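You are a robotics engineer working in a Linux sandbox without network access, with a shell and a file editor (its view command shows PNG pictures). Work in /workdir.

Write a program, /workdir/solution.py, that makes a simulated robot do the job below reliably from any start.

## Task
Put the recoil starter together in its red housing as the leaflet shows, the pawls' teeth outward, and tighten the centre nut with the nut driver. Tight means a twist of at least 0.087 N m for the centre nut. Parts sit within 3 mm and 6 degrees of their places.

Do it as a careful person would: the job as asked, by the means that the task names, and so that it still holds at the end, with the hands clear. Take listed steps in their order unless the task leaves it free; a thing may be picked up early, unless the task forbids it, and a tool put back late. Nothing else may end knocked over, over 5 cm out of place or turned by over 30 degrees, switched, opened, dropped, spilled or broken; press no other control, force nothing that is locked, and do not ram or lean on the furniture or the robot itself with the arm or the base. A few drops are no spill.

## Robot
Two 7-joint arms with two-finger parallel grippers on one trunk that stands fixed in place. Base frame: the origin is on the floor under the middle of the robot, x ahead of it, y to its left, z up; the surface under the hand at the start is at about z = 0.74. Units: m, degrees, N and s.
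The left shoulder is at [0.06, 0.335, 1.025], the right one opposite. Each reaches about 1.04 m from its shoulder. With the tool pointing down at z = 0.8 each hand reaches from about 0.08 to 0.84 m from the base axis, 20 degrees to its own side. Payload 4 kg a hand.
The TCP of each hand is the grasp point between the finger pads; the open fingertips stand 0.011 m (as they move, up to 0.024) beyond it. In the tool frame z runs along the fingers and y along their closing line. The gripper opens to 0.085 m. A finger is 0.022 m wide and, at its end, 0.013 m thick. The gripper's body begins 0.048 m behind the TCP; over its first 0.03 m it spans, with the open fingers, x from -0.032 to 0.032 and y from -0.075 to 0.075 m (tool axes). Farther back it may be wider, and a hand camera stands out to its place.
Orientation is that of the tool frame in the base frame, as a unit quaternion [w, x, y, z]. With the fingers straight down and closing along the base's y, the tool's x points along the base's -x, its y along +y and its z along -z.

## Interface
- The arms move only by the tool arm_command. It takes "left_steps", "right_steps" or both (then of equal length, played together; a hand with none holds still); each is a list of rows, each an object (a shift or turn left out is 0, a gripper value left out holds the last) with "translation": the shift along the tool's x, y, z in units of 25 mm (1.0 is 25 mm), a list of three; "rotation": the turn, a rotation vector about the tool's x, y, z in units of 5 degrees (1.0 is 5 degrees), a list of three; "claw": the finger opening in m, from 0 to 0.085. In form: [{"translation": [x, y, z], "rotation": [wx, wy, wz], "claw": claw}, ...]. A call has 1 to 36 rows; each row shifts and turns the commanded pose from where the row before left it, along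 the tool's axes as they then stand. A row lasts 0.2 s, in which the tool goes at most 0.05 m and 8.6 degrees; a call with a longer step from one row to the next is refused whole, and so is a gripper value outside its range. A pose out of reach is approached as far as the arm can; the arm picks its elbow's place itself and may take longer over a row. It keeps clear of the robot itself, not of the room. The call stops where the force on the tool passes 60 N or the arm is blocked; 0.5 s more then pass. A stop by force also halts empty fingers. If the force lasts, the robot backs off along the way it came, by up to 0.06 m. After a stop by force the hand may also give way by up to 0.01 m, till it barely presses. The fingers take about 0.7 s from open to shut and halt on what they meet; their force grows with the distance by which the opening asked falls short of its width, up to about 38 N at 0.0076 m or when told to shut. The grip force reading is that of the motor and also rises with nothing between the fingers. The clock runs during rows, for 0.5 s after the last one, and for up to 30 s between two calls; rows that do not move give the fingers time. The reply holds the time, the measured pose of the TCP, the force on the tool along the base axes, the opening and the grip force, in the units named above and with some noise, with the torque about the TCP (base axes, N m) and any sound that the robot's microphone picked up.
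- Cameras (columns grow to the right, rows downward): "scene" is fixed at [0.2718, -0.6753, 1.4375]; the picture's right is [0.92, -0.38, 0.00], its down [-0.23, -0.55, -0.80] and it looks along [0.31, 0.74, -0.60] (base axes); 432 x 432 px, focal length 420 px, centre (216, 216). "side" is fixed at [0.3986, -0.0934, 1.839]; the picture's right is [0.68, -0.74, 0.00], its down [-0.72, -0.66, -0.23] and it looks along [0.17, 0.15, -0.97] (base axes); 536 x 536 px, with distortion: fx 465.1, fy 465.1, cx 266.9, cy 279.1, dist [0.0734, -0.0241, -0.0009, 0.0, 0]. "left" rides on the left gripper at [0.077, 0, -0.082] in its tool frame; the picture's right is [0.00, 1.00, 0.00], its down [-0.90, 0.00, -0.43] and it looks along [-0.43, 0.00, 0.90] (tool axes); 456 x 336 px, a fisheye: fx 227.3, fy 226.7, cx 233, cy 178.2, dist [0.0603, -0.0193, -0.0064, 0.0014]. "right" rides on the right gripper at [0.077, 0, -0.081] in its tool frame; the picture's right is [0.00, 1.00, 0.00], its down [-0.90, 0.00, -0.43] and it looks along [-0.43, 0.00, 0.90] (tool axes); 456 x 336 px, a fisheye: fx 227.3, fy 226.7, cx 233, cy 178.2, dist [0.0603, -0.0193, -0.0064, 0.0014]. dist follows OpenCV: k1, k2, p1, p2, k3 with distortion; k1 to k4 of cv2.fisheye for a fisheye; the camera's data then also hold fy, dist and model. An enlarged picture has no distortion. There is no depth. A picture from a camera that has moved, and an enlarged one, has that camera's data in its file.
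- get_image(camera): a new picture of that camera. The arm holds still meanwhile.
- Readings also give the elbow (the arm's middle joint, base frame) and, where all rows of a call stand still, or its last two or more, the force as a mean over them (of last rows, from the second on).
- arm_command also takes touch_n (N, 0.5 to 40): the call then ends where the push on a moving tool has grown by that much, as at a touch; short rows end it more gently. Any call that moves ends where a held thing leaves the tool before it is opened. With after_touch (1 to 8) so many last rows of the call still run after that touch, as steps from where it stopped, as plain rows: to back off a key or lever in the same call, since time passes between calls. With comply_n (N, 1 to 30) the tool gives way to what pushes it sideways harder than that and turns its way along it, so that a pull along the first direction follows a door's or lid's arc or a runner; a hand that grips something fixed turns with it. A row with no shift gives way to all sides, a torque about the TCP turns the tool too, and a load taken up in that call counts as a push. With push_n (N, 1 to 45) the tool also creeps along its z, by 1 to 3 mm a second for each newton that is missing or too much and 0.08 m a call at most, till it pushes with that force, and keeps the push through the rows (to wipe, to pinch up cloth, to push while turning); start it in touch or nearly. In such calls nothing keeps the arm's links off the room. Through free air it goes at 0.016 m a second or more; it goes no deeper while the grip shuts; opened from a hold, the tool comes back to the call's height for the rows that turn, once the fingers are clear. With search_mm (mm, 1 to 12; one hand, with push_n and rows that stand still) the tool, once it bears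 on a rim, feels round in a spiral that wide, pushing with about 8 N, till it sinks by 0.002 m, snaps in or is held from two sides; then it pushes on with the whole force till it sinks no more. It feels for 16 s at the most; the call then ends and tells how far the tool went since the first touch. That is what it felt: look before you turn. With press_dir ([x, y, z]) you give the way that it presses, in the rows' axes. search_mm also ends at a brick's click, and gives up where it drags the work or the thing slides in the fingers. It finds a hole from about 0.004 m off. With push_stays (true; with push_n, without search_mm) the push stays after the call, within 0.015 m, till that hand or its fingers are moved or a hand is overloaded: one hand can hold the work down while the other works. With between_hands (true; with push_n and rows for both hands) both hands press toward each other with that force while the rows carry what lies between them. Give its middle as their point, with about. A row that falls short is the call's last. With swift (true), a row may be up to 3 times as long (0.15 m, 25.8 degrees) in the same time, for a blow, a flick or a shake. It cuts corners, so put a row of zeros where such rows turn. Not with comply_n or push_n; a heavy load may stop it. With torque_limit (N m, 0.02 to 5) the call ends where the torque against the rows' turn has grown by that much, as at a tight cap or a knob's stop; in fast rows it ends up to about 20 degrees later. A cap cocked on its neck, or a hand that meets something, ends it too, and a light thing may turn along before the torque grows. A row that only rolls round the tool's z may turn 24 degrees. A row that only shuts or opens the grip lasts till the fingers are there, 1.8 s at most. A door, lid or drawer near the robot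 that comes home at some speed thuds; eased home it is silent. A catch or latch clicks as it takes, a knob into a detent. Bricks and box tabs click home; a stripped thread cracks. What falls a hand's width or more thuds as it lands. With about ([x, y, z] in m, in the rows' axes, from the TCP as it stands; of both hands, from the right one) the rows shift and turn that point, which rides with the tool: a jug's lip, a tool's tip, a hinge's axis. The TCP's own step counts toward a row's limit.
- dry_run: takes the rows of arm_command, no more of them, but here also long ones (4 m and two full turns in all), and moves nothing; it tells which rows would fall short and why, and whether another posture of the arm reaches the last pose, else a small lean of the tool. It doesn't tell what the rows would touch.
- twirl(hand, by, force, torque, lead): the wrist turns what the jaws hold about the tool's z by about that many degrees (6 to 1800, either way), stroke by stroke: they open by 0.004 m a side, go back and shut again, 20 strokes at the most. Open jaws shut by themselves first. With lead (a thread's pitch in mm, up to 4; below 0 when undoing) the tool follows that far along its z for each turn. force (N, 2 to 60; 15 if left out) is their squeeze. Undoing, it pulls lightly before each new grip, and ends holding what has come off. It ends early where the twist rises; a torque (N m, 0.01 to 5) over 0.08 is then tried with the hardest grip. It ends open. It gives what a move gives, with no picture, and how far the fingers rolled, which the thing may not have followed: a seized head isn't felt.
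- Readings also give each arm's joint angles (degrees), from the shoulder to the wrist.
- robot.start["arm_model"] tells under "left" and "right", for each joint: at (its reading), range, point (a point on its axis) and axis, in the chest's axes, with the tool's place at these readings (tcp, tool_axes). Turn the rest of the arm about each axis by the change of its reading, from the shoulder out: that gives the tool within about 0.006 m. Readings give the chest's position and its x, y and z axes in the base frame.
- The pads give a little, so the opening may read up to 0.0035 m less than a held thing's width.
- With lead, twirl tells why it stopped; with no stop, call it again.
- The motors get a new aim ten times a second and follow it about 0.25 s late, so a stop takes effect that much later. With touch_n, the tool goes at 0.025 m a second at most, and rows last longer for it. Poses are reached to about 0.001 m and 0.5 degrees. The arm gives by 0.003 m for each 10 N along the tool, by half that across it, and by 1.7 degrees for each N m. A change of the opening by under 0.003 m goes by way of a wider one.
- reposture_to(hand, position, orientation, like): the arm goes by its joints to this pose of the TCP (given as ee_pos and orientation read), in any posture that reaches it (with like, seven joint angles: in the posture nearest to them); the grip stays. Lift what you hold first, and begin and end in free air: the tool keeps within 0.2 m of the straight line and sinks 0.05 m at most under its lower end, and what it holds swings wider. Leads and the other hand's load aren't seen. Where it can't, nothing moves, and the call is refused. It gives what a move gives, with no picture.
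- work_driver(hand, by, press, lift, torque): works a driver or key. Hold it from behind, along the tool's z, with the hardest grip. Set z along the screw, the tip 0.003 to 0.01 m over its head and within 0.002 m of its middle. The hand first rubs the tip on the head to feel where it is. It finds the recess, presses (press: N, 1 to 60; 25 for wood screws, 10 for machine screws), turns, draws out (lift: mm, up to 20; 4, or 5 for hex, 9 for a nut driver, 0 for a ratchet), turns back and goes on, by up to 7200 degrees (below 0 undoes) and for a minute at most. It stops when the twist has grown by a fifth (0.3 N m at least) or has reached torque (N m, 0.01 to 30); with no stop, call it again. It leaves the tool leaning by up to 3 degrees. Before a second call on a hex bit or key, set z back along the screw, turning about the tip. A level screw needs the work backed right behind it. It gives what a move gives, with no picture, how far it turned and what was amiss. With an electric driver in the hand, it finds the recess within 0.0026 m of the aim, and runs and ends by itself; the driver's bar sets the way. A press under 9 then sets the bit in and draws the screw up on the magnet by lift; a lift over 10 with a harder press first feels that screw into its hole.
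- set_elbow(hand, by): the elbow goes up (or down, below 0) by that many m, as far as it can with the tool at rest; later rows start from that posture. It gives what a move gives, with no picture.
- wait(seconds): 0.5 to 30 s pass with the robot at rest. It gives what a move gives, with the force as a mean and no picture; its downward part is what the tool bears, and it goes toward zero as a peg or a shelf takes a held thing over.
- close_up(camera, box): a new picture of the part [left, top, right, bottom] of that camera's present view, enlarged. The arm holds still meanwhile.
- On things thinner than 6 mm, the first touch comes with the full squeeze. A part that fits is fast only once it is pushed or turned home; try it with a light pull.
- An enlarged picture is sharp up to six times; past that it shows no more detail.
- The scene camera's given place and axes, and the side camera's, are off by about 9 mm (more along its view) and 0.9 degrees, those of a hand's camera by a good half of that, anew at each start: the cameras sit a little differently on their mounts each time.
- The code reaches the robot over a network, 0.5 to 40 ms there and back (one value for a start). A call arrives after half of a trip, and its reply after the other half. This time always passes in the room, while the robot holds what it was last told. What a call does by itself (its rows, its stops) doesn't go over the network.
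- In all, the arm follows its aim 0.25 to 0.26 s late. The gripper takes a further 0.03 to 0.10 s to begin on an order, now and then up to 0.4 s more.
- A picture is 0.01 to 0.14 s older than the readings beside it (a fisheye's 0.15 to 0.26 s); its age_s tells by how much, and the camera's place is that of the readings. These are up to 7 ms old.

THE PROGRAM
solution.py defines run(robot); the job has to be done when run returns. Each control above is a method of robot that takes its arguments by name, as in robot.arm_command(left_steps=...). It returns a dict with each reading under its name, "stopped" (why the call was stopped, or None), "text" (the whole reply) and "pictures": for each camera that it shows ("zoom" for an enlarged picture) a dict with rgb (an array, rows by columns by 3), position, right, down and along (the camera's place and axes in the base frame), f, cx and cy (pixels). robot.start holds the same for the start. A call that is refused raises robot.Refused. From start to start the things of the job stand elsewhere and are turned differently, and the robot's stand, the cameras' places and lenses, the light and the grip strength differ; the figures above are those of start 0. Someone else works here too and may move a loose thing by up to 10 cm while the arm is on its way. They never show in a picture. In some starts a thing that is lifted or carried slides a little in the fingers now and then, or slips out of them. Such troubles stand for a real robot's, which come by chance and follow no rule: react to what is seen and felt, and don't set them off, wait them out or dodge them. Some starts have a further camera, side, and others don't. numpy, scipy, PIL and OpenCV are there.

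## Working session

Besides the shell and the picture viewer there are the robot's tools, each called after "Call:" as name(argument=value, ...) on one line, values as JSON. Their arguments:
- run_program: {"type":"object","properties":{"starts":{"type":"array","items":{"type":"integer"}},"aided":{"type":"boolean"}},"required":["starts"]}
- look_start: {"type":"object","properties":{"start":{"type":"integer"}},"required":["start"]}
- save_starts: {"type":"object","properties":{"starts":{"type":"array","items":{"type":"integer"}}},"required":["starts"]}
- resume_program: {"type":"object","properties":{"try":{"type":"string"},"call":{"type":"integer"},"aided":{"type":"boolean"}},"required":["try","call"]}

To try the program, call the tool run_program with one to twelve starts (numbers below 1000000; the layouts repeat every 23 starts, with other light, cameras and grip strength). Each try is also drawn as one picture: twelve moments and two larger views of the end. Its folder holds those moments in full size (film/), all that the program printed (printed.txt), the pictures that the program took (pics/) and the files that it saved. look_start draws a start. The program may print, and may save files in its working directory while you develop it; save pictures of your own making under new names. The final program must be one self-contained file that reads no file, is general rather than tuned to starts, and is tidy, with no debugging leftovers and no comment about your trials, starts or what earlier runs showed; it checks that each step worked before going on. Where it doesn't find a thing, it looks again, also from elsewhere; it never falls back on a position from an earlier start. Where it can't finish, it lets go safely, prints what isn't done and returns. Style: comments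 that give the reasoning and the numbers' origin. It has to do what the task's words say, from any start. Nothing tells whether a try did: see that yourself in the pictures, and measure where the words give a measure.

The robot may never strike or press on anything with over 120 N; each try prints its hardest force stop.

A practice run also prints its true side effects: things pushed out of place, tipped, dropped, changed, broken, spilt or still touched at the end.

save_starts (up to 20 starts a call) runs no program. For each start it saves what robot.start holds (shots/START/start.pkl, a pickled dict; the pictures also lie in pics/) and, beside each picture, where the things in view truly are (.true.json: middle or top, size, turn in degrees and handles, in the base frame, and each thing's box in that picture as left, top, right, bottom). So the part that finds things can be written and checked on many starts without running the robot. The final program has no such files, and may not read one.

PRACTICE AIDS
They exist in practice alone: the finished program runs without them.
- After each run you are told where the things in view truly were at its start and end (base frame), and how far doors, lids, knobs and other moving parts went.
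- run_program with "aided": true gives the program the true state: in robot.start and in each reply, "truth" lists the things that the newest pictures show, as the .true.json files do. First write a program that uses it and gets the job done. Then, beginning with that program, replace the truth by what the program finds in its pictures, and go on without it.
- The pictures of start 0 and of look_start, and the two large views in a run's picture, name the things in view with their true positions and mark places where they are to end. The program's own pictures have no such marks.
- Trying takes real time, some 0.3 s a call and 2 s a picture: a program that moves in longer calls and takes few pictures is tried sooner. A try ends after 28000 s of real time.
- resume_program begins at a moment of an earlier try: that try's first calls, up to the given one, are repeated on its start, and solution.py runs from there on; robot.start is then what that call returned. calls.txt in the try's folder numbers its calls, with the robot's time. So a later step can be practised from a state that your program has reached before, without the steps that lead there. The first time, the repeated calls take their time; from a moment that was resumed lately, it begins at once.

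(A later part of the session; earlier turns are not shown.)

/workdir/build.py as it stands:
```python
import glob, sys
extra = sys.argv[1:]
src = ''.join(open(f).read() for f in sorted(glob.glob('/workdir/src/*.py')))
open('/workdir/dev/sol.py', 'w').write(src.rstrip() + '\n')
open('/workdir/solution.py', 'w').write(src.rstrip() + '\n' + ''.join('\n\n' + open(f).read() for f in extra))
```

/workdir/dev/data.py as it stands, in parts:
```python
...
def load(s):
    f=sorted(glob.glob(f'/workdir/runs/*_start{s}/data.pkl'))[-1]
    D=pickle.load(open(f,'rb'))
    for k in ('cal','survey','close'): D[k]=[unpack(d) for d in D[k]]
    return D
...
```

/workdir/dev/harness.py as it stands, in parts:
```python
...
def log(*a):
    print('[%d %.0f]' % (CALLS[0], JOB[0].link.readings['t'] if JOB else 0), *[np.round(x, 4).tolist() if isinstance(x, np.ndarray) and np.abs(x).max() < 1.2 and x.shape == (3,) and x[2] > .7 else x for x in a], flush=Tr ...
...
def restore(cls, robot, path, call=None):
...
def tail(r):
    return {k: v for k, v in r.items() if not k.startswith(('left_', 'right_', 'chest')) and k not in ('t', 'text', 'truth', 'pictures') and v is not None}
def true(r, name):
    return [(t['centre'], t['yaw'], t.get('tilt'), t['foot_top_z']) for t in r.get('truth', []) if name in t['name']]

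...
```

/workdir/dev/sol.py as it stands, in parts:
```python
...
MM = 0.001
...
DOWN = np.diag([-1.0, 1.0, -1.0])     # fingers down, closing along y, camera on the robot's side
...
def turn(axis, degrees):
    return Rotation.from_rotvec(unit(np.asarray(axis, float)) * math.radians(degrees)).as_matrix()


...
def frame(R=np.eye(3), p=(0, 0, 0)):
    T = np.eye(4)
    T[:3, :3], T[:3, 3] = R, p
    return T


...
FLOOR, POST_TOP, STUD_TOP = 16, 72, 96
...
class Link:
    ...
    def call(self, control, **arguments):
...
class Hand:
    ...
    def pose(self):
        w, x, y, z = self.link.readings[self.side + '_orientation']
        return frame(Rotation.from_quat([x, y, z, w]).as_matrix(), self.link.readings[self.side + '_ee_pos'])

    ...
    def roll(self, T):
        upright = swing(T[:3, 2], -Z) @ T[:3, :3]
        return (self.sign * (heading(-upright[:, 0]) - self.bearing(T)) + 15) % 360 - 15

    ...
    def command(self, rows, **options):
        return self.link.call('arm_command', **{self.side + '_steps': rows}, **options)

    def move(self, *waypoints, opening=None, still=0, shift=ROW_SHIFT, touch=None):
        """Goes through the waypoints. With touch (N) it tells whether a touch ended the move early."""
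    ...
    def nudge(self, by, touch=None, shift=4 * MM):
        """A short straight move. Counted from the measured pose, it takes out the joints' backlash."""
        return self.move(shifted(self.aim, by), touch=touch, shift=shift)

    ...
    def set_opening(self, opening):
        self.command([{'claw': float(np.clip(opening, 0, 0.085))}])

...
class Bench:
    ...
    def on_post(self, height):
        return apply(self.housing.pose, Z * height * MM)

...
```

```bash
cd /workdir; cat > dev/r10.py <<'E'
def run(robot):
    job = restore(Assembly, robot, '/workdir/runs/010_start0/state_254.pkl', 263)
    B, link = job.bench, job.link
    H = next(h for h in job.hands if h.side == 'right')
    top = B.on_post(STUD_TOP)
    for tq in (0.02, 0.02, 0.03, 0.03, 0.045, 0.06, 0.08):
        r = link.call('twirl', hand='right', by=240, force=10, lead=1.0, torque=tq)
        log(tq, tail(r), (H.pose[:3, 3] - top) * 1e3, H.opening, H.roll(H.pose))
        r = link.call('get_image', camera='scene')
        log([(true(r, n)[0][1], true(r, n)[0][3]) for n in ('centre nut', 'steel', 'plate', 'reel') if true(r, n)])
E
python3 build.py dev/harness.py dev/r10.py
```

```text
(no output)
```

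Call:
resume_program(try="024_start0", call=263, aided=true)

```text
start 0: the program ran to its end; ended at 668 s after 14 calls; force stops 0; side effects: none; picture: runs/030_start0/film.png
truly, at the start (base frame, m): spring cassette middle [0.786, 0.215, 0.746], turned -82.0 degrees; blue thrust washer middle [0.606, -0.195, 0.766], turned -96.0 degrees; rope reel middle [0.55, 0.326, 0.755], turned 129.0 degrees; orange pawl middle [0.548, -0.09, 0.747], turned -138.0 degrees; orange pawl middle [0.467, -0.045, 0.759], turned 25.0 degrees; friction spring middle [0.722, -0.149, 0.746], turned -138.0 degrees; guide plate middle [0.745, -0.275, 0.746], turned -115.0 degrees; steel washer middle [0.599, -0.255, 0.765], turned -96.0 degrees; starter parts holder middle [0.55, -0.25, 0.752], turned -96.0 degrees
truly, at the end (base frame, m): rope reel middle [0.555, 0.05, 0.788], turned 87.0 degrees; orange pawl middle [0.552, 0.018, 0.805], turned -93.0 degrees; orange pawl middle [0.556, 0.083, 0.805], turned 87.0 degrees; guide plate middle [0.555, 0.049, 0.82], turned -98.0 degrees; steel washer middle [0.555, 0.049, 0.827], turned -64.0 degrees; centre nut middle [0.555, 0.05, 0.831], turned -65.0 degrees; nut driver middle [0.726, 0.018, 0.755], turned -102.0 degrees; starter parts holder middle [0.55, -0.25, 0.752], turned -96.0 degrees; leaflet middle [0.959, -0.007, 0.873], turned -95.0 degrees
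[264 579] STOPPED twirl the twist at the wrist rose to the torque asked for
[264 579] 0.02 {'stopped': 'the twist at the wrist rose to the torque asked for', 'fingers rolled': 139.0, 'strokes': 5} [ 0.02  0.63 18.77] 0.0161 315.52042447403795
[265 579] [(112.0, [0.829, 0.834]), (-55.0, [0.827, 0.829]), (-90.0, [0.815, 0.827]), (90.0, [0.773, 0.803])]
[266 589] STOPPED twirl the twist at the wrist rose to the torque asked for
[266 589] 0.02 {'stopped': 'the twist at the wrist rose to the torque asked for', 'fingers rolled': 2.0, 'strokes': 2} [ 0.22  0.63 19.07] 0.0171 325.31326807058787
[267 589] [(102.0, [0.829, 0.834]), (-54.0, [0.827, 0.829]), (-90.0, [0.815, 0.827]), (90.0, [0.773, 0.803])]
[268 618] STOPPED twirl the twist at the wrist rose to the torque asked for
[268 618] 0.03 {'stopped': 'the twist at the wrist rose to the torque asked for', 'fingers rolled': 56.0, 'strokes': 2} [ 0.12 -0.07 18.47] 0.0159 203.0619426648708
[269 618] [(44.0, [0.829, 0.833]), (-57.0, [0.827, 0.829]), (-92.0, [0.815, 0.827]), (89.0, [0.773, 0.803])]
[270 629] STOPPED twirl the twist at the wrist rose to the torque asked for
[270 629] 0.03 {'stopped': 'the twist at the wrist rose to the torque asked for', 'fingers rolled': 2.0, 'strokes': 2} [ 0.02 -0.27 18.37] 0.0159 210.64488334107818
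[271 629] [(37.0, [0.829, 0.833]), (-57.0, [0.827, 0.829]), (-92.0, [0.815, 0.827]), (89.0, [0.773, 0.803])]
[272 646] STOPPED twirl the twist at the wrist rose to the torque asked for
[272 646] 0.045 {'stopped': 'the twist at the wrist rose to the torque asked for', 'fingers rolled': 70.0, 'strokes': 3} [-0.18 -0.47 18.17] 0.0172 304.04207851238056
[273 646] [(-56.0, [0.828, 0.833]), (-63.0, [0.826, 0.828]), (-98.0, [0.814, 0.826]), (87.0, [0.773, 0.803])]
[274 657] STOPPED twirl the twist at the wrist rose to the torque asked for
[274 657] 0.06 {'stopped': 'the twist at the wrist rose to the torque asked for', 'fingers rolled': 2.0, 'strokes': 2} [-0.18 -0.47 18.17] 0.0164 305.2017400922289
[275 657] [(-58.0, [0.828, 0.833]), (-63.0, [0.826, 0.828]), (-98.0, [0.814, 0.826]), (87.0, [0.773, 0.803])]
[276 668] STOPPED twirl the twist at the wrist rose to the torque asked for
[276 668] 0.08 {'stopped': 'the twist at the wrist rose to the torque asked for', 'fingers rolled': 2.0, 'strokes': 2} [-0.28 -0.47 18.17] 0.0164 312.57546226760115
[277 668] [(-65.0, [0.828, 0.833]), (-64.0, [0.826, 0.828]), (-98.0, [0.814, 0.826]), (87.0, [0.773, 0.803])]
```

```bash
cd /workdir
cat > dev/r10.py <<'E'
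def run(robot):
    job = restore(Assembly, robot, '/workdir/runs/010_start0/state_254.pkl', 277)
    B, link = job.bench, job.link
    H = next(h for h in job.hands if h.side == 'right')
    top = B.on_post(STUD_TOP)
    total = 339
    for cyc in range(5):
        r = link.call('get_image', camera='scene')
        log([(true(r, n)[0][1], true(r, n)[0][3]) for n in ('centre nut', 'steel', 'plate', 'reel') if true(r, n)])
        yaw = true(r, 'centre nut')[0][1]
        p = H.pose[:3, 3] * [0, 0, 1] + [*top[:2], 0]
        Ts = [frame(turn(Z, yaw + 60 * k) @ DOWN, p) for k in range(6)]
        T = min(Ts, key=lambda T: abs(H.roll(T) - 70))
        H.set_opening(.018); H.move(T); H.nudge(p - H.pose[:3, 3]); H.set_opening(0); log('grip', H.opening)
        res = []
        for s in range(1, 11):
            r = H.command([{'rotation': [0, 0, 1.0], 'translation': [0, 0, 5 / 360 / 25]}] * 4)
            Ms = [r['right_moment'][2]] + [link.call('wait', seconds=.5)['right_moment'][2] for _ in range(3)]
            total += 20
            res.append((total, Ms[0], round(np.mean(Ms[1:]), 3), round(H.opening * 1e3, 1)))
            if tail(r): log(tail(r))
            if abs(Ms[0]) > .9 or H.opening > .0105: break
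        log(res); H.aim = H.pose
        H.set_opening(.018)
        if s < 10: break
    r = link.call('get_image', camera='scene')
    log([(true(r, n)[0][1], true(r, n)[0][3]) for n in ('centre nut', 'steel', 'plate', 'reel') if true(r, n)])
E
python3 build.py dev/harness.py dev/r10.py
```

```text
(no output)
```

Call:
resume_program(try="030_start0", call=277, aided=true)

```text
start 0: the program ran to its end; ended at 688 s after 11 calls; force stops 0; side effects: none; picture: runs/031_start0/film.png
truly, at the start (base frame, m): spring cassette middle [0.786, 0.215, 0.746], turned -82.0 degrees; blue thrust washer middle [0.606, -0.195, 0.766], turned -96.0 degrees; rope reel middle [0.55, 0.326, 0.755], turned 129.0 degrees; orange pawl middle [0.548, -0.09, 0.747], turned -138.0 degrees; orange pawl middle [0.467, -0.045, 0.759], turned 25.0 degrees; friction spring middle [0.722, -0.149, 0.746], turned -138.0 degrees; guide plate middle [0.745, -0.275, 0.746], turned -115.0 degrees; steel washer middle [0.599, -0.255, 0.765], turned -96.0 degrees; starter parts holder middle [0.55, -0.25, 0.752], turned -96.0 degrees
truly, at the end (base frame, m): rope reel middle [0.555, 0.051, 0.788], turned 87.0 degrees; orange pawl middle [0.552, 0.018, 0.805], turned -93.0 degrees; orange pawl middle [0.556, 0.083, 0.805], turned 87.0 degrees; guide plate middle [0.555, 0.049, 0.82], turned -98.0 degrees; steel washer middle [0.555, 0.05, 0.827], turned -63.0 degrees; centre nut middle [0.555, 0.05, 0.831], turned -69.0 degrees; nut driver middle [0.726, 0.018, 0.755], turned -102.0 degrees; starter parts holder middle [0.55, -0.25, 0.752], turned -96.0 degrees; leaflet middle [0.959, -0.007, 0.873], turned -95.0 degrees
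[278 673] [(-66.0, [0.828, 0.833]), (-64.0, [0.826, 0.828]), (-99.0, [0.814, 0.826]), (87.0, [0.773, 0.803])]
[282 682] grip 0.0118
[286 687] {"right joints allow a turn about the tool's z of": [310.0, -80.0]}
[286 687] [(359, -0.01, np.float64(-0.043), 10.7)]
[288 688] [(-69.0, [0.828, 0.833]), (-63.0, [0.826, 0.828]), (-98.0, [0.814, 0.826]), (87.0, [0.773, 0.803])]
```

```bash
cd /workdir; sed -i 's/yaw + 60 \* k/yaw + 30 + 60 * k/; s/H.opening > .0105/H.opening > .0113/; s/round(np.mean(Ms\[1:\]), 3)/round(float(np.mean(Ms[1:])), 3)/' dev/r10.py; python3 build.py dev/harness.py dev/r10.py
```

```text
(no output)
```

Call:
resume_program(try="030_start0", call=277, aided=true)

```text
start 0: the program ran to its end; ended at 945 s after 231 calls; force stops 0; side effects: none; picture: runs/032_start0/film.png
truly, at the start (base frame, m): spring cassette middle [0.786, 0.215, 0.746], turned -82.0 degrees; blue thrust washer middle [0.606, -0.195, 0.766], turned -96.0 degrees; rope reel middle [0.55, 0.326, 0.755], turned 129.0 degrees; orange pawl middle [0.548, -0.09, 0.747], turned -138.0 degrees; orange pawl middle [0.467, -0.045, 0.759], turned 25.0 degrees; friction spring middle [0.722, -0.149, 0.746], turned -138.0 degrees; guide plate middle [0.745, -0.275, 0.746], turned -115.0 degrees; steel washer middle [0.599, -0.255, 0.765], turned -96.0 degrees; starter parts holder middle [0.55, -0.25, 0.752], turned -96.0 degrees
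truly, at the end (base frame, m): rope reel middle [0.555, 0.051, 0.788], turned 85.0 degrees; orange pawl middle [0.551, 0.018, 0.805], turned -95.0 degrees; orange pawl middle [0.557, 0.083, 0.805], turned 85.0 degrees; guide plate middle [0.554, 0.05, 0.82], turned -104.0 degrees; steel washer middle [0.555, 0.05, 0.827], turned -69.0 degrees; centre nut middle [0.555, 0.05, 0.831], turned -126.0 degrees; nut driver middle [0.726, 0.018, 0.755], turned -102.0 degrees; starter parts holder middle [0.55, -0.25, 0.752], turned -96.0 degrees; leaflet middle [0.959, -0.007, 0.873], turned -95.0 degrees
, 5.7)]
[416 837] [(-126.0, [0.828, 0.833]), (-69.0, [0.826, 0.828]), (-104.0, [0.814, 0.826]), (85.0, [0.773, 0.803])]
[420 846] grip 0.0094
[424 850] {"right joints allow a turn about the tool's z of": [280.0, -110.0]}
[428 855] {"right joints allow a turn about the tool's z of": [260.0, -130.0]}
[432 859] {"right joints allow a turn about the tool's z of": [240.0, -150.0]}
[436 864] {"right joints allow a turn about the tool's z of": [220.0, -170.0]}
[440 868] {"right joints allow a turn about the tool's z of": [200.0, -190.0]}
[444 872] {"right joints allow a turn about the tool's z of": [180.0, -210.0]}
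[448 877] {"right joints allow a turn about the tool's z of": [160.0, -230.0]}
[452 881] {"right joints allow a turn about the tool's z of": [140.0, -250.0]}
[456 886] {"right joints allow a turn about the tool's z of": [120.0, -270.0]}
[460 890] {"right joints allow a turn about the tool's z of": [100.0, -290.0]}
[460 890] [(959, 0.09, 0.03, 5.4), (979, 0.07, 0.073, 5.2), (999, 0.06, 0.017, 5.7), (1019, 0.11, 0.11, 5.7), (1039, 0.07, 0.027, 5.5), (1059, 0.04, 0.013, 5.6), (1079, 0.08, 0.063, 5.6), (1099, 0.15, 0.103, 5.1), (1119, -0.01, 0.027, 5.6), (1139, 0.16, 0.03, 5.6)]
[462 891] [(-126.0, [0.828, 0.833]), (-69.0, [0.826, 0.828]), (-104.0, [0.814, 0.826]), (85.0, [0.773, 0.803])]
[466 899] grip 0.0056
[470 904] {"right joints allow a turn about the tool's z of": [280.0, -110.0]}
[474 908] {"right joints allow a turn about the tool's z of": [260.0, -130.0]}
[478 913] {"right joints allow a turn about the tool's z of": [240.0, -150.0]}
[482 917] {"right joints allow a turn about the tool's z of": [220.0, -170.0]}
[486 922] {"right joints allow a turn about the tool's z of": [200.0, -190.0]}
[490 926] {"right joints allow a turn about the tool's z of": [180.0, -210.0]}
[494 931] {"right joints allow a turn about the tool's z of": [160.0, -230.0]}
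[498 935] {"right joints allow a turn about the tool's z of": [140.0, -250.0]}
[502 940] {"right joints allow a turn about the tool's z of": [120.0, -270.0]}
[506 944] {"right joints allow a turn about the tool's z of": [100.0, -290.0]}
[506 944] [(1159, 0.05, 0.033, 5.6), (1179, 0.1, 0.027, 5.0), (1199, 0.07, 0.0, 5.4), (1219, 0.1, 0.053, 5.4), (1239, 0.06, 0.033, 5.0), (1259, 0.0, -0.01, 5.6), (1279, 0.11, 0.063, 5.6), (1299, 0.07, 0.053, 5.0), (1319, 0.02, 0.023, 5.8), (1339, 0.08, 0.053, 5.8)]
[508 945] [(-126.0, [0.828, 0.833]), (-69.0, [0.826, 0.828]), (-104.0, [0.814, 0.826]), (85.0, [0.773, 0.803])]
```

```bash
cd /workdir; grep -v "joints allow" runs/032_start0/printed.txt | cut -c1-400 | head -12
```

```text
[278 673] [(-66.0, [0.828, 0.833]), (-64.0, [0.826, 0.828]), (-99.0, [0.814, 0.826]), (87.0, [0.773, 0.803])]
[282 682] grip 0.0099
[322 727] [(359, 0.02, 0.037, 9.9), (379, 0.09, 0.04, 9.9), (399, 0.07, 0.077, 9.9), (419, 0.05, -0.01, 5.8), (439, 0.07, 0.07, 5.1), (459, 0.07, 0.027, 5.6), (479, 0.11, 0.03, 5.6), (499, 0.15, 0.08, 5.5), (519, 0.03, 0.007, 5.7), (539, 0.1, 0.053, 5.7)]
[324 728] [(-126.0, [0.828, 0.833]), (-69.0, [0.826, 0.828]), (-104.0, [0.814, 0.826]), (85.0, [0.773, 0.803])]
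[328 737] grip 0.0057
[368 782] [(559, 0.02, 0.047, 5.7), (579, 0.09, 0.053, 5.1), (599, 0.02, -0.007, 5.5), (619, 0.06, 0.033, 5.5), (639, 0.1, 0.063, 5.3), (659, 0.04, 0.03, 5.7), (679, 0.15, 0.083, 5.7), (699, 0.14, 0.11, 5.1), (719, 0.12, 0.063, 5.8), (739, 0.17, 0.087, 5.8)]
[370 783] [(-126.0, [0.828, 0.833]), (-69.0, [0.826, 0.828]), (-104.0, [0.814, 0.826]), (85.0, [0.773, 0.803])]
[374 791] grip 0.0057
[414 836] [(759, 0.06, 0.013, 5.7), (779, 0.07, 0.03, 5.2), (799, 0.05, 0.043, 5.6), (819, 0.09, 0.103, 5.6), (839, 0.12, 0.077, 5.3), (859, 0.02, -0.047, 5.9), (879, 0.08, 0.053, 5.9), (899, 0.08, 0.11, 5.5), (919, 0.12, 0.05, 5.7), (939, 0.12, 0.077, 5.7)]
[416 837] [(-126.0, [0.828, 0.833]), (-69.0, [0.826, 0.828]), (-104.0, [0.814, 0.826]), (85.0, [0.773, 0.803])]
[420 846] grip 0.0094
[460 890] [(959, 0.09, 0.03, 5.4), (979, 0.07, 0.073, 5.2), (999, 0.06, 0.017, 5.7), (1019, 0.11, 0.11, 5.7), (1039, 0.07, 0.027, 5.5), (1059, 0.04, 0.013, 5.6), (1079, 0.08, 0.063, 5.6), (1099, 0.15, 0.103, 5.1), (1119, -0.01, 0.027, 5.6), (1139, 0.16, 0.03, 5.6)]
```

```bash
cd /workdir; cat > dev/r10.py <<'E'
def run(robot):
    job = restore(Assembly, robot, '/workdir/runs/010_start0/state_254.pkl', 277)
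    B, link = job.bench, job.link
    H = next(h for h in job.hands if h.side == 'right')
    top = B.on_post(STUD_TOP)
    for cyc in range(6):
        r = link.call('get_image', camera='scene')
        log([(true(r, n)[0][1], true(r, n)[0][3]) for n in ('centre nut', 'steel', 'plate', 'reel') if true(r, n)])
        yaw = true(r, 'centre nut')[0][1]
        p = H.pose[:3, 3] * [0, 0, 1] + [*top[:2], 0.001]
        Ts = [frame(turn(Z, yaw + 30 + 60 * k) @ DOWN, p) for k in range(6)]
        T = min(Ts, key=lambda T: abs(H.roll(T) - 70))
        H.set_opening(.016); H.move(T); H.nudge(p - H.pose[:3, 3]); H.nudge(-5 * MM * Z, touch=3, shift=MM); z0 = H.pose[2, 3]; H.nudge(.5 * MM * Z); H.set_opening(0); log('grip', H.opening, (z0 - top[2]) * 1e3, (H.pose[2, 3] - top[2]) * 1e3, H.force)
        res = []
        for s in range(1, 7):
            r = H.command([{'rotation': [0, 0, 1.0], 'translation': [0, 0, 5 / 360 / 25]}] * 4)
            Ms = [r['right_moment'][2]] + [link.call('wait', seconds=.5)['right_moment'][2] for _ in range(3)]
            res.append((Ms[0], round(float(np.mean(Ms[1:])), 3), round(H.opening * 1e3, 1)))
            if 'sound' in str(tail(r)): log(tail(r))
            if abs(Ms[0]) > .9 or not .008 < H.opening < .0113: break
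        log(res); H.aim = H.pose
        H.set_opening(.016)
    r = link.call('get_image', camera='scene')
    log([(true(r, n)[0][1], true(r, n)[0][3]) for n in ('centre nut', 'steel', 'plate', 'reel') if true(r, n)])
E
python3 build.py dev/harness.py dev/r10.py
```

```text
(no output)
```

Call:
resume_program(try="030_start0", call=277, aided=true)

```text
start 0: the program ran to its end; ended at 861 s after 165 calls; force stops 0; side effects: none; picture: runs/033_start0/film.png
truly, at the start (base frame, m): spring cassette middle [0.786, 0.215, 0.746], turned -82.0 degrees; blue thrust washer middle [0.606, -0.195, 0.766], turned -96.0 degrees; rope reel middle [0.55, 0.326, 0.755], turned 129.0 degrees; orange pawl middle [0.548, -0.09, 0.747], turned -138.0 degrees; orange pawl middle [0.467, -0.045, 0.759], turned 25.0 degrees; friction spring middle [0.722, -0.149, 0.746], turned -138.0 degrees; guide plate middle [0.745, -0.275, 0.746], turned -115.0 degrees; steel washer middle [0.599, -0.255, 0.765], turned -96.0 degrees; starter parts holder middle [0.55, -0.25, 0.752], turned -96.0 degrees
truly, at the end (base frame, m): rope reel middle [0.555, 0.051, 0.788], turned 80.0 degrees; orange pawl middle [0.549, 0.02, 0.805], turned -100.0 degrees; orange pawl middle [0.56, 0.083, 0.805], turned 80.0 degrees; guide plate middle [0.554, 0.05, 0.82], turned -118.0 degrees; steel washer middle [0.555, 0.05, 0.827], turned -84.0 degrees; centre nut middle [0.555, 0.05, 0.83], turned 138.0 degrees; nut driver middle [0.726, 0.018, 0.755], turned -102.0 degrees; starter parts holder middle [0.55, -0.25, 0.752], turned -96.0 degrees; leaflet middle [0.959, -0.007, 0.873], turned -95.0 degrees
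[278 673] [(-66.0, [0.828, 0.833]), (-64.0, [0.826, 0.828]), (-99.0, [0.814, 0.826]), (87.0, [0.773, 0.803])]
[284 684] grip 0.01 16.369926509744005 16.469926509743992 [-1.2  -1.49  0.42]
[308 711] [(0.04, 0.0, 10.0), (0.07, 0.04, 10.0), (0.02, 0.02, 10.0), (0.11, 0.077, 10.0), (0.2, 0.137, 10.4), (0.09, 0.077, 11.2)]
[310 713] [(-164.0, [0.828, 0.833]), (-75.0, [0.826, 0.828]), (-109.0, [0.814, 0.826]), (83.0, [0.773, 0.803])]
[316 722] grip 0.0102 16.269926509744014 16.66992650974397 [-0.59 -1.35  0.93]
[324 731] [(0.08, 0.107, 10.5), (0.17, 0.057, 11.6)]
[326 732] [(179.0, [0.828, 0.833]), (-78.0, [0.826, 0.828]), (-112.0, [0.814, 0.826]), (81.0, [0.772, 0.803])]
[332 738] grip 0.0098 16.069926509743926 16.069926509743926 [-0.16 -0.51  1.94]
[344 752] [(0.09, 0.057, 10.0), (0.15, 0.073, 10.4), (0.09, 0.083, 11.3)]
[346 753] [(137.0, [0.828, 0.833]), (-84.0, [0.826, 0.828]), (-118.0, [0.814, 0.826]), (79.0, [0.772, 0.803])]
[352 760] grip 0.01 15.969926509743937 16.66992650974397 [-0.1  -0.21  0.  ]
[376 787] [(0.11, 0.1, 11.0), (-0.04, -0.037, 11.0), (0.1, 0.04, 10.2), (0.12, 0.07, 11.1), (0.01, -0.02, 11.1), (0.05, 0.037, 10.2)]
[378 789] [(138.0, [0.828, 0.833]), (-84.0, [0.826, 0.828]), (-118.0, [0.814, 0.826]), (80.0, [0.772, 0.803])]
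[384 797] grip 0.0098 16.169926509743917 16.269926509744014 [0.26 0.01 2.25]
[408 824] [(0.08, 0.09, 11.2), (-0.01, -0.023, 11.2), (0.05, 0.007, 10.1), (0.12, 0.097, 11.1), (-0.02, -0.023, 11.1), (0.03, 0.053, 9.9)]
[410 825] [(138.0, [0.828, 0.833]), (-84.0, [0.826, 0.828]), (-117.0, [0.814, 0.826]), (80.0, [0.772, 0.803])]
[416 833] grip 0.0104 16.169926509743917 17.069926509743926 [0.43 0.47 0.18]
[440 860] [(0.19, 0.093, 11.2), (-0.05, -0.057, 11.2), (-0.02, 0.01, 10.0), (0.14, 0.083, 11.1), (-0.02, -0.017, 11.1), (-0.02, -0.017, 10.1)]
[442 861] [(138.0, [0.828, 0.833]), (-84.0, [0.826, 0.828]), (-118.0, [0.814, 0.826]), (80.0, [0.772, 0.803])]
```

```bash
cd /workdir
cat dev/pl.py | head -40; python3 - <<'E'
import pickle, json, glob, numpy as np
for s in range(12):
    st = pickle.load(open(f'/workdir/shots/{s}/start.pkl','rb'))
    tr = {}
    for f in glob.glob(f'/workdir/shots/{s}/**/*.true.json', recursive=True):
        d = json.load(open(f))
        for t in (d if isinstance(d, list) else d.get('things', [])): tr[t['name']] = t
    print(s, [(n[:8], t.get('centre', t.get('middle')), t.get('yaw', t.get('turn'))) for n, t in tr.items() if 'driver' in n or 'housing' in n or 'leaflet' in n])
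print(st['arm_model']['left']); print(st['arm_model']['right']['range'] if 'range' in st['arm_model']['right'] else '')
E
```

```text
from data import *
import time, types; cv2.setNumThreads(1)
SH={v.name:v for v in list(globals().values()) if isinstance(v,Shape)}
def make(s):
    start=pickle.load(open(f'/workdir/shots/{s}/start.pkl','rb'))
    link=Link(types.SimpleNamespace(start=start)); hands=[Hand(link,'left'),Hand(link,'right')]
    L=pickle.load(open(f'bench{s}.pkl','rb')); B=Bench(L[0][1]); B.things+=[Thing(SH[n],T) for n,T in L[1:]]
    return B,hands
def desc(g):
    if g is None: return 'NONE'
    rel=g.goal@inv(g.hold); tip=apply(g.tool,Z*tip_length(g.width))[2]-g.thing.bottom
    return '%s w%.0f r%.0f>%.0f t%.0f>%.0f tip%.1f u%.0f drop%.1f p%.0f'%(g.hand.side[0],g.width*1e3,g.hand.roll(g.tool),g.hand.roll(rel),angle(g.tool[:3,2],-Z),angle(rel[:3,2],-Z),tip*1e3,apply(g.hold,g.thing.shape.middle)[0]*1e3,g.drop*1e3,g.play*1e3)
SEATS=[(CASSETTE,16),(BLUE_WASHER,28),(REEL,33),(PAWL,0),(PAWL,1),(SPRING,63),(PLATE,75),(STEEL_WASHER,87),(NUT,96)]
if __name__=='__main__':
 for s in [int(a) for a in sys.argv[1:]]:
  B,hands=make(s); print('START',s)
  def move(t,flip):
    t0=time.time(); g=plan_move(B,hands,t,flip); print('   move',t.shape.name,flip,desc(g),g and g.goal[:2,3],round(time.time()-t0))
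    if g:
      t.pose=g.goal; r=t.rest if not flip else next(r for r in t.shape.rests if np.allclose(r.down,old.onto))
      t.pose=t.shape.resting(swing(t.pose[:3,:3]@r.down,-Z)@t.pose[:3,:3],t.centre,t.bottom)
    return g
  for t in B.things[1:]:
    old=t.rest
    if flat_distance(t.centre,B.on_post(0))<.08: move(t,old.onto is not None)
  for shape,h in SEATS:
    t=next(t for t in B.things if t.shape is shape and not t.seated)
    if shape is PAWL:
      reel=next(t for t in B.things if t.shape is REEL); goals=[reel.pose@level([0,0,0],180*k)@level([.027,0,.023]) for k in (0,1)]
      goals=[g for g in goals if all(flat_distance(g[:3,3],o.centre)>.01 for o in B.things if o.seated)]
    else: goals=[level(B.on_post(h),y) for y in ((90,270) if shape is REEL else range(0,360,10))]
    for k in range(5):
      old=t.rest
      if old.onto is not None:
        if not move(t,True) and not move(t,False): break
        continue
      t0=time.time(); g=plan_fitting(B,hands,t,goals); print('  ',shape.name,desc(g),round(time.time()-t0))
      if g: t.pose=g.goal; t.seated=True; break
      if not move(t,False): break
0 []
1 [('nut driv', [0.728, 0.135, 0.755], -80.0)]
2 []
3 [('nut driv', [0.712, 0.078, 0.755], -95.0)]
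4 [('nut driv', [0.741, 0.201, 0.755], -81.0)]
5 [('nut driv', [0.698, 0.08, 0.755], -91.0)]
6 []
7 [('nut driv', [0.747, 0.22, 0.755], -80.0)]
8 [('nut driv', [0.73, 0.103, 0.755], -82.0)]
9 []
10 []
11 []
{'at': [2.42, 5.55, -15.12, 87.75, 1.45, 86.9, 162.46], 'range': [[-175.0, 175.0], [-126.0, 126.0], [-175.0, 175.0], [2.0, 145.0], [-175.0, 175.0], [-117.0, 117.0], [-175.0, 175.0]], 'point': [[0.06, 0.33, -0.1284], [0.0602, 0.3354, 0.0], [0.0808, 0.3409, 0.2094], [0.0992, 0.3339, 0.419], [0.2957, 0.2651, 0.4078], [0.3965, 0.233, 0.4021], [0.3965, 0.2329, 0.2346]], 'axis': [[0.0, 0.0, -1.0], [0.0423, 0.9991, 0.0], [0.0966, -0.0041, 0.9953], [0.3002, 0.9535, -0.0252], [0.952, -0.3011, -0.0542], [0.3016, 0.9534, 0.0], [-0.0001, 0.0, -1.0]], 'slides': [False, False, False, False, False, False, False], 'tcp': [0.3964, 0.2329, 0.0926], 'tool_axes': [[-1.0, 0.0003, 0.0001], [0.0003, 1.0, 0.0], [-0.0001, 0.0, -1.0]]}
[[-175.0, 175.0], [-126.0, 126.0], [-175.0, 175.0], [2.0, 145.0], [-175.0, 175.0], [-117.0, 117.0], [-175.0, 175.0]]
```

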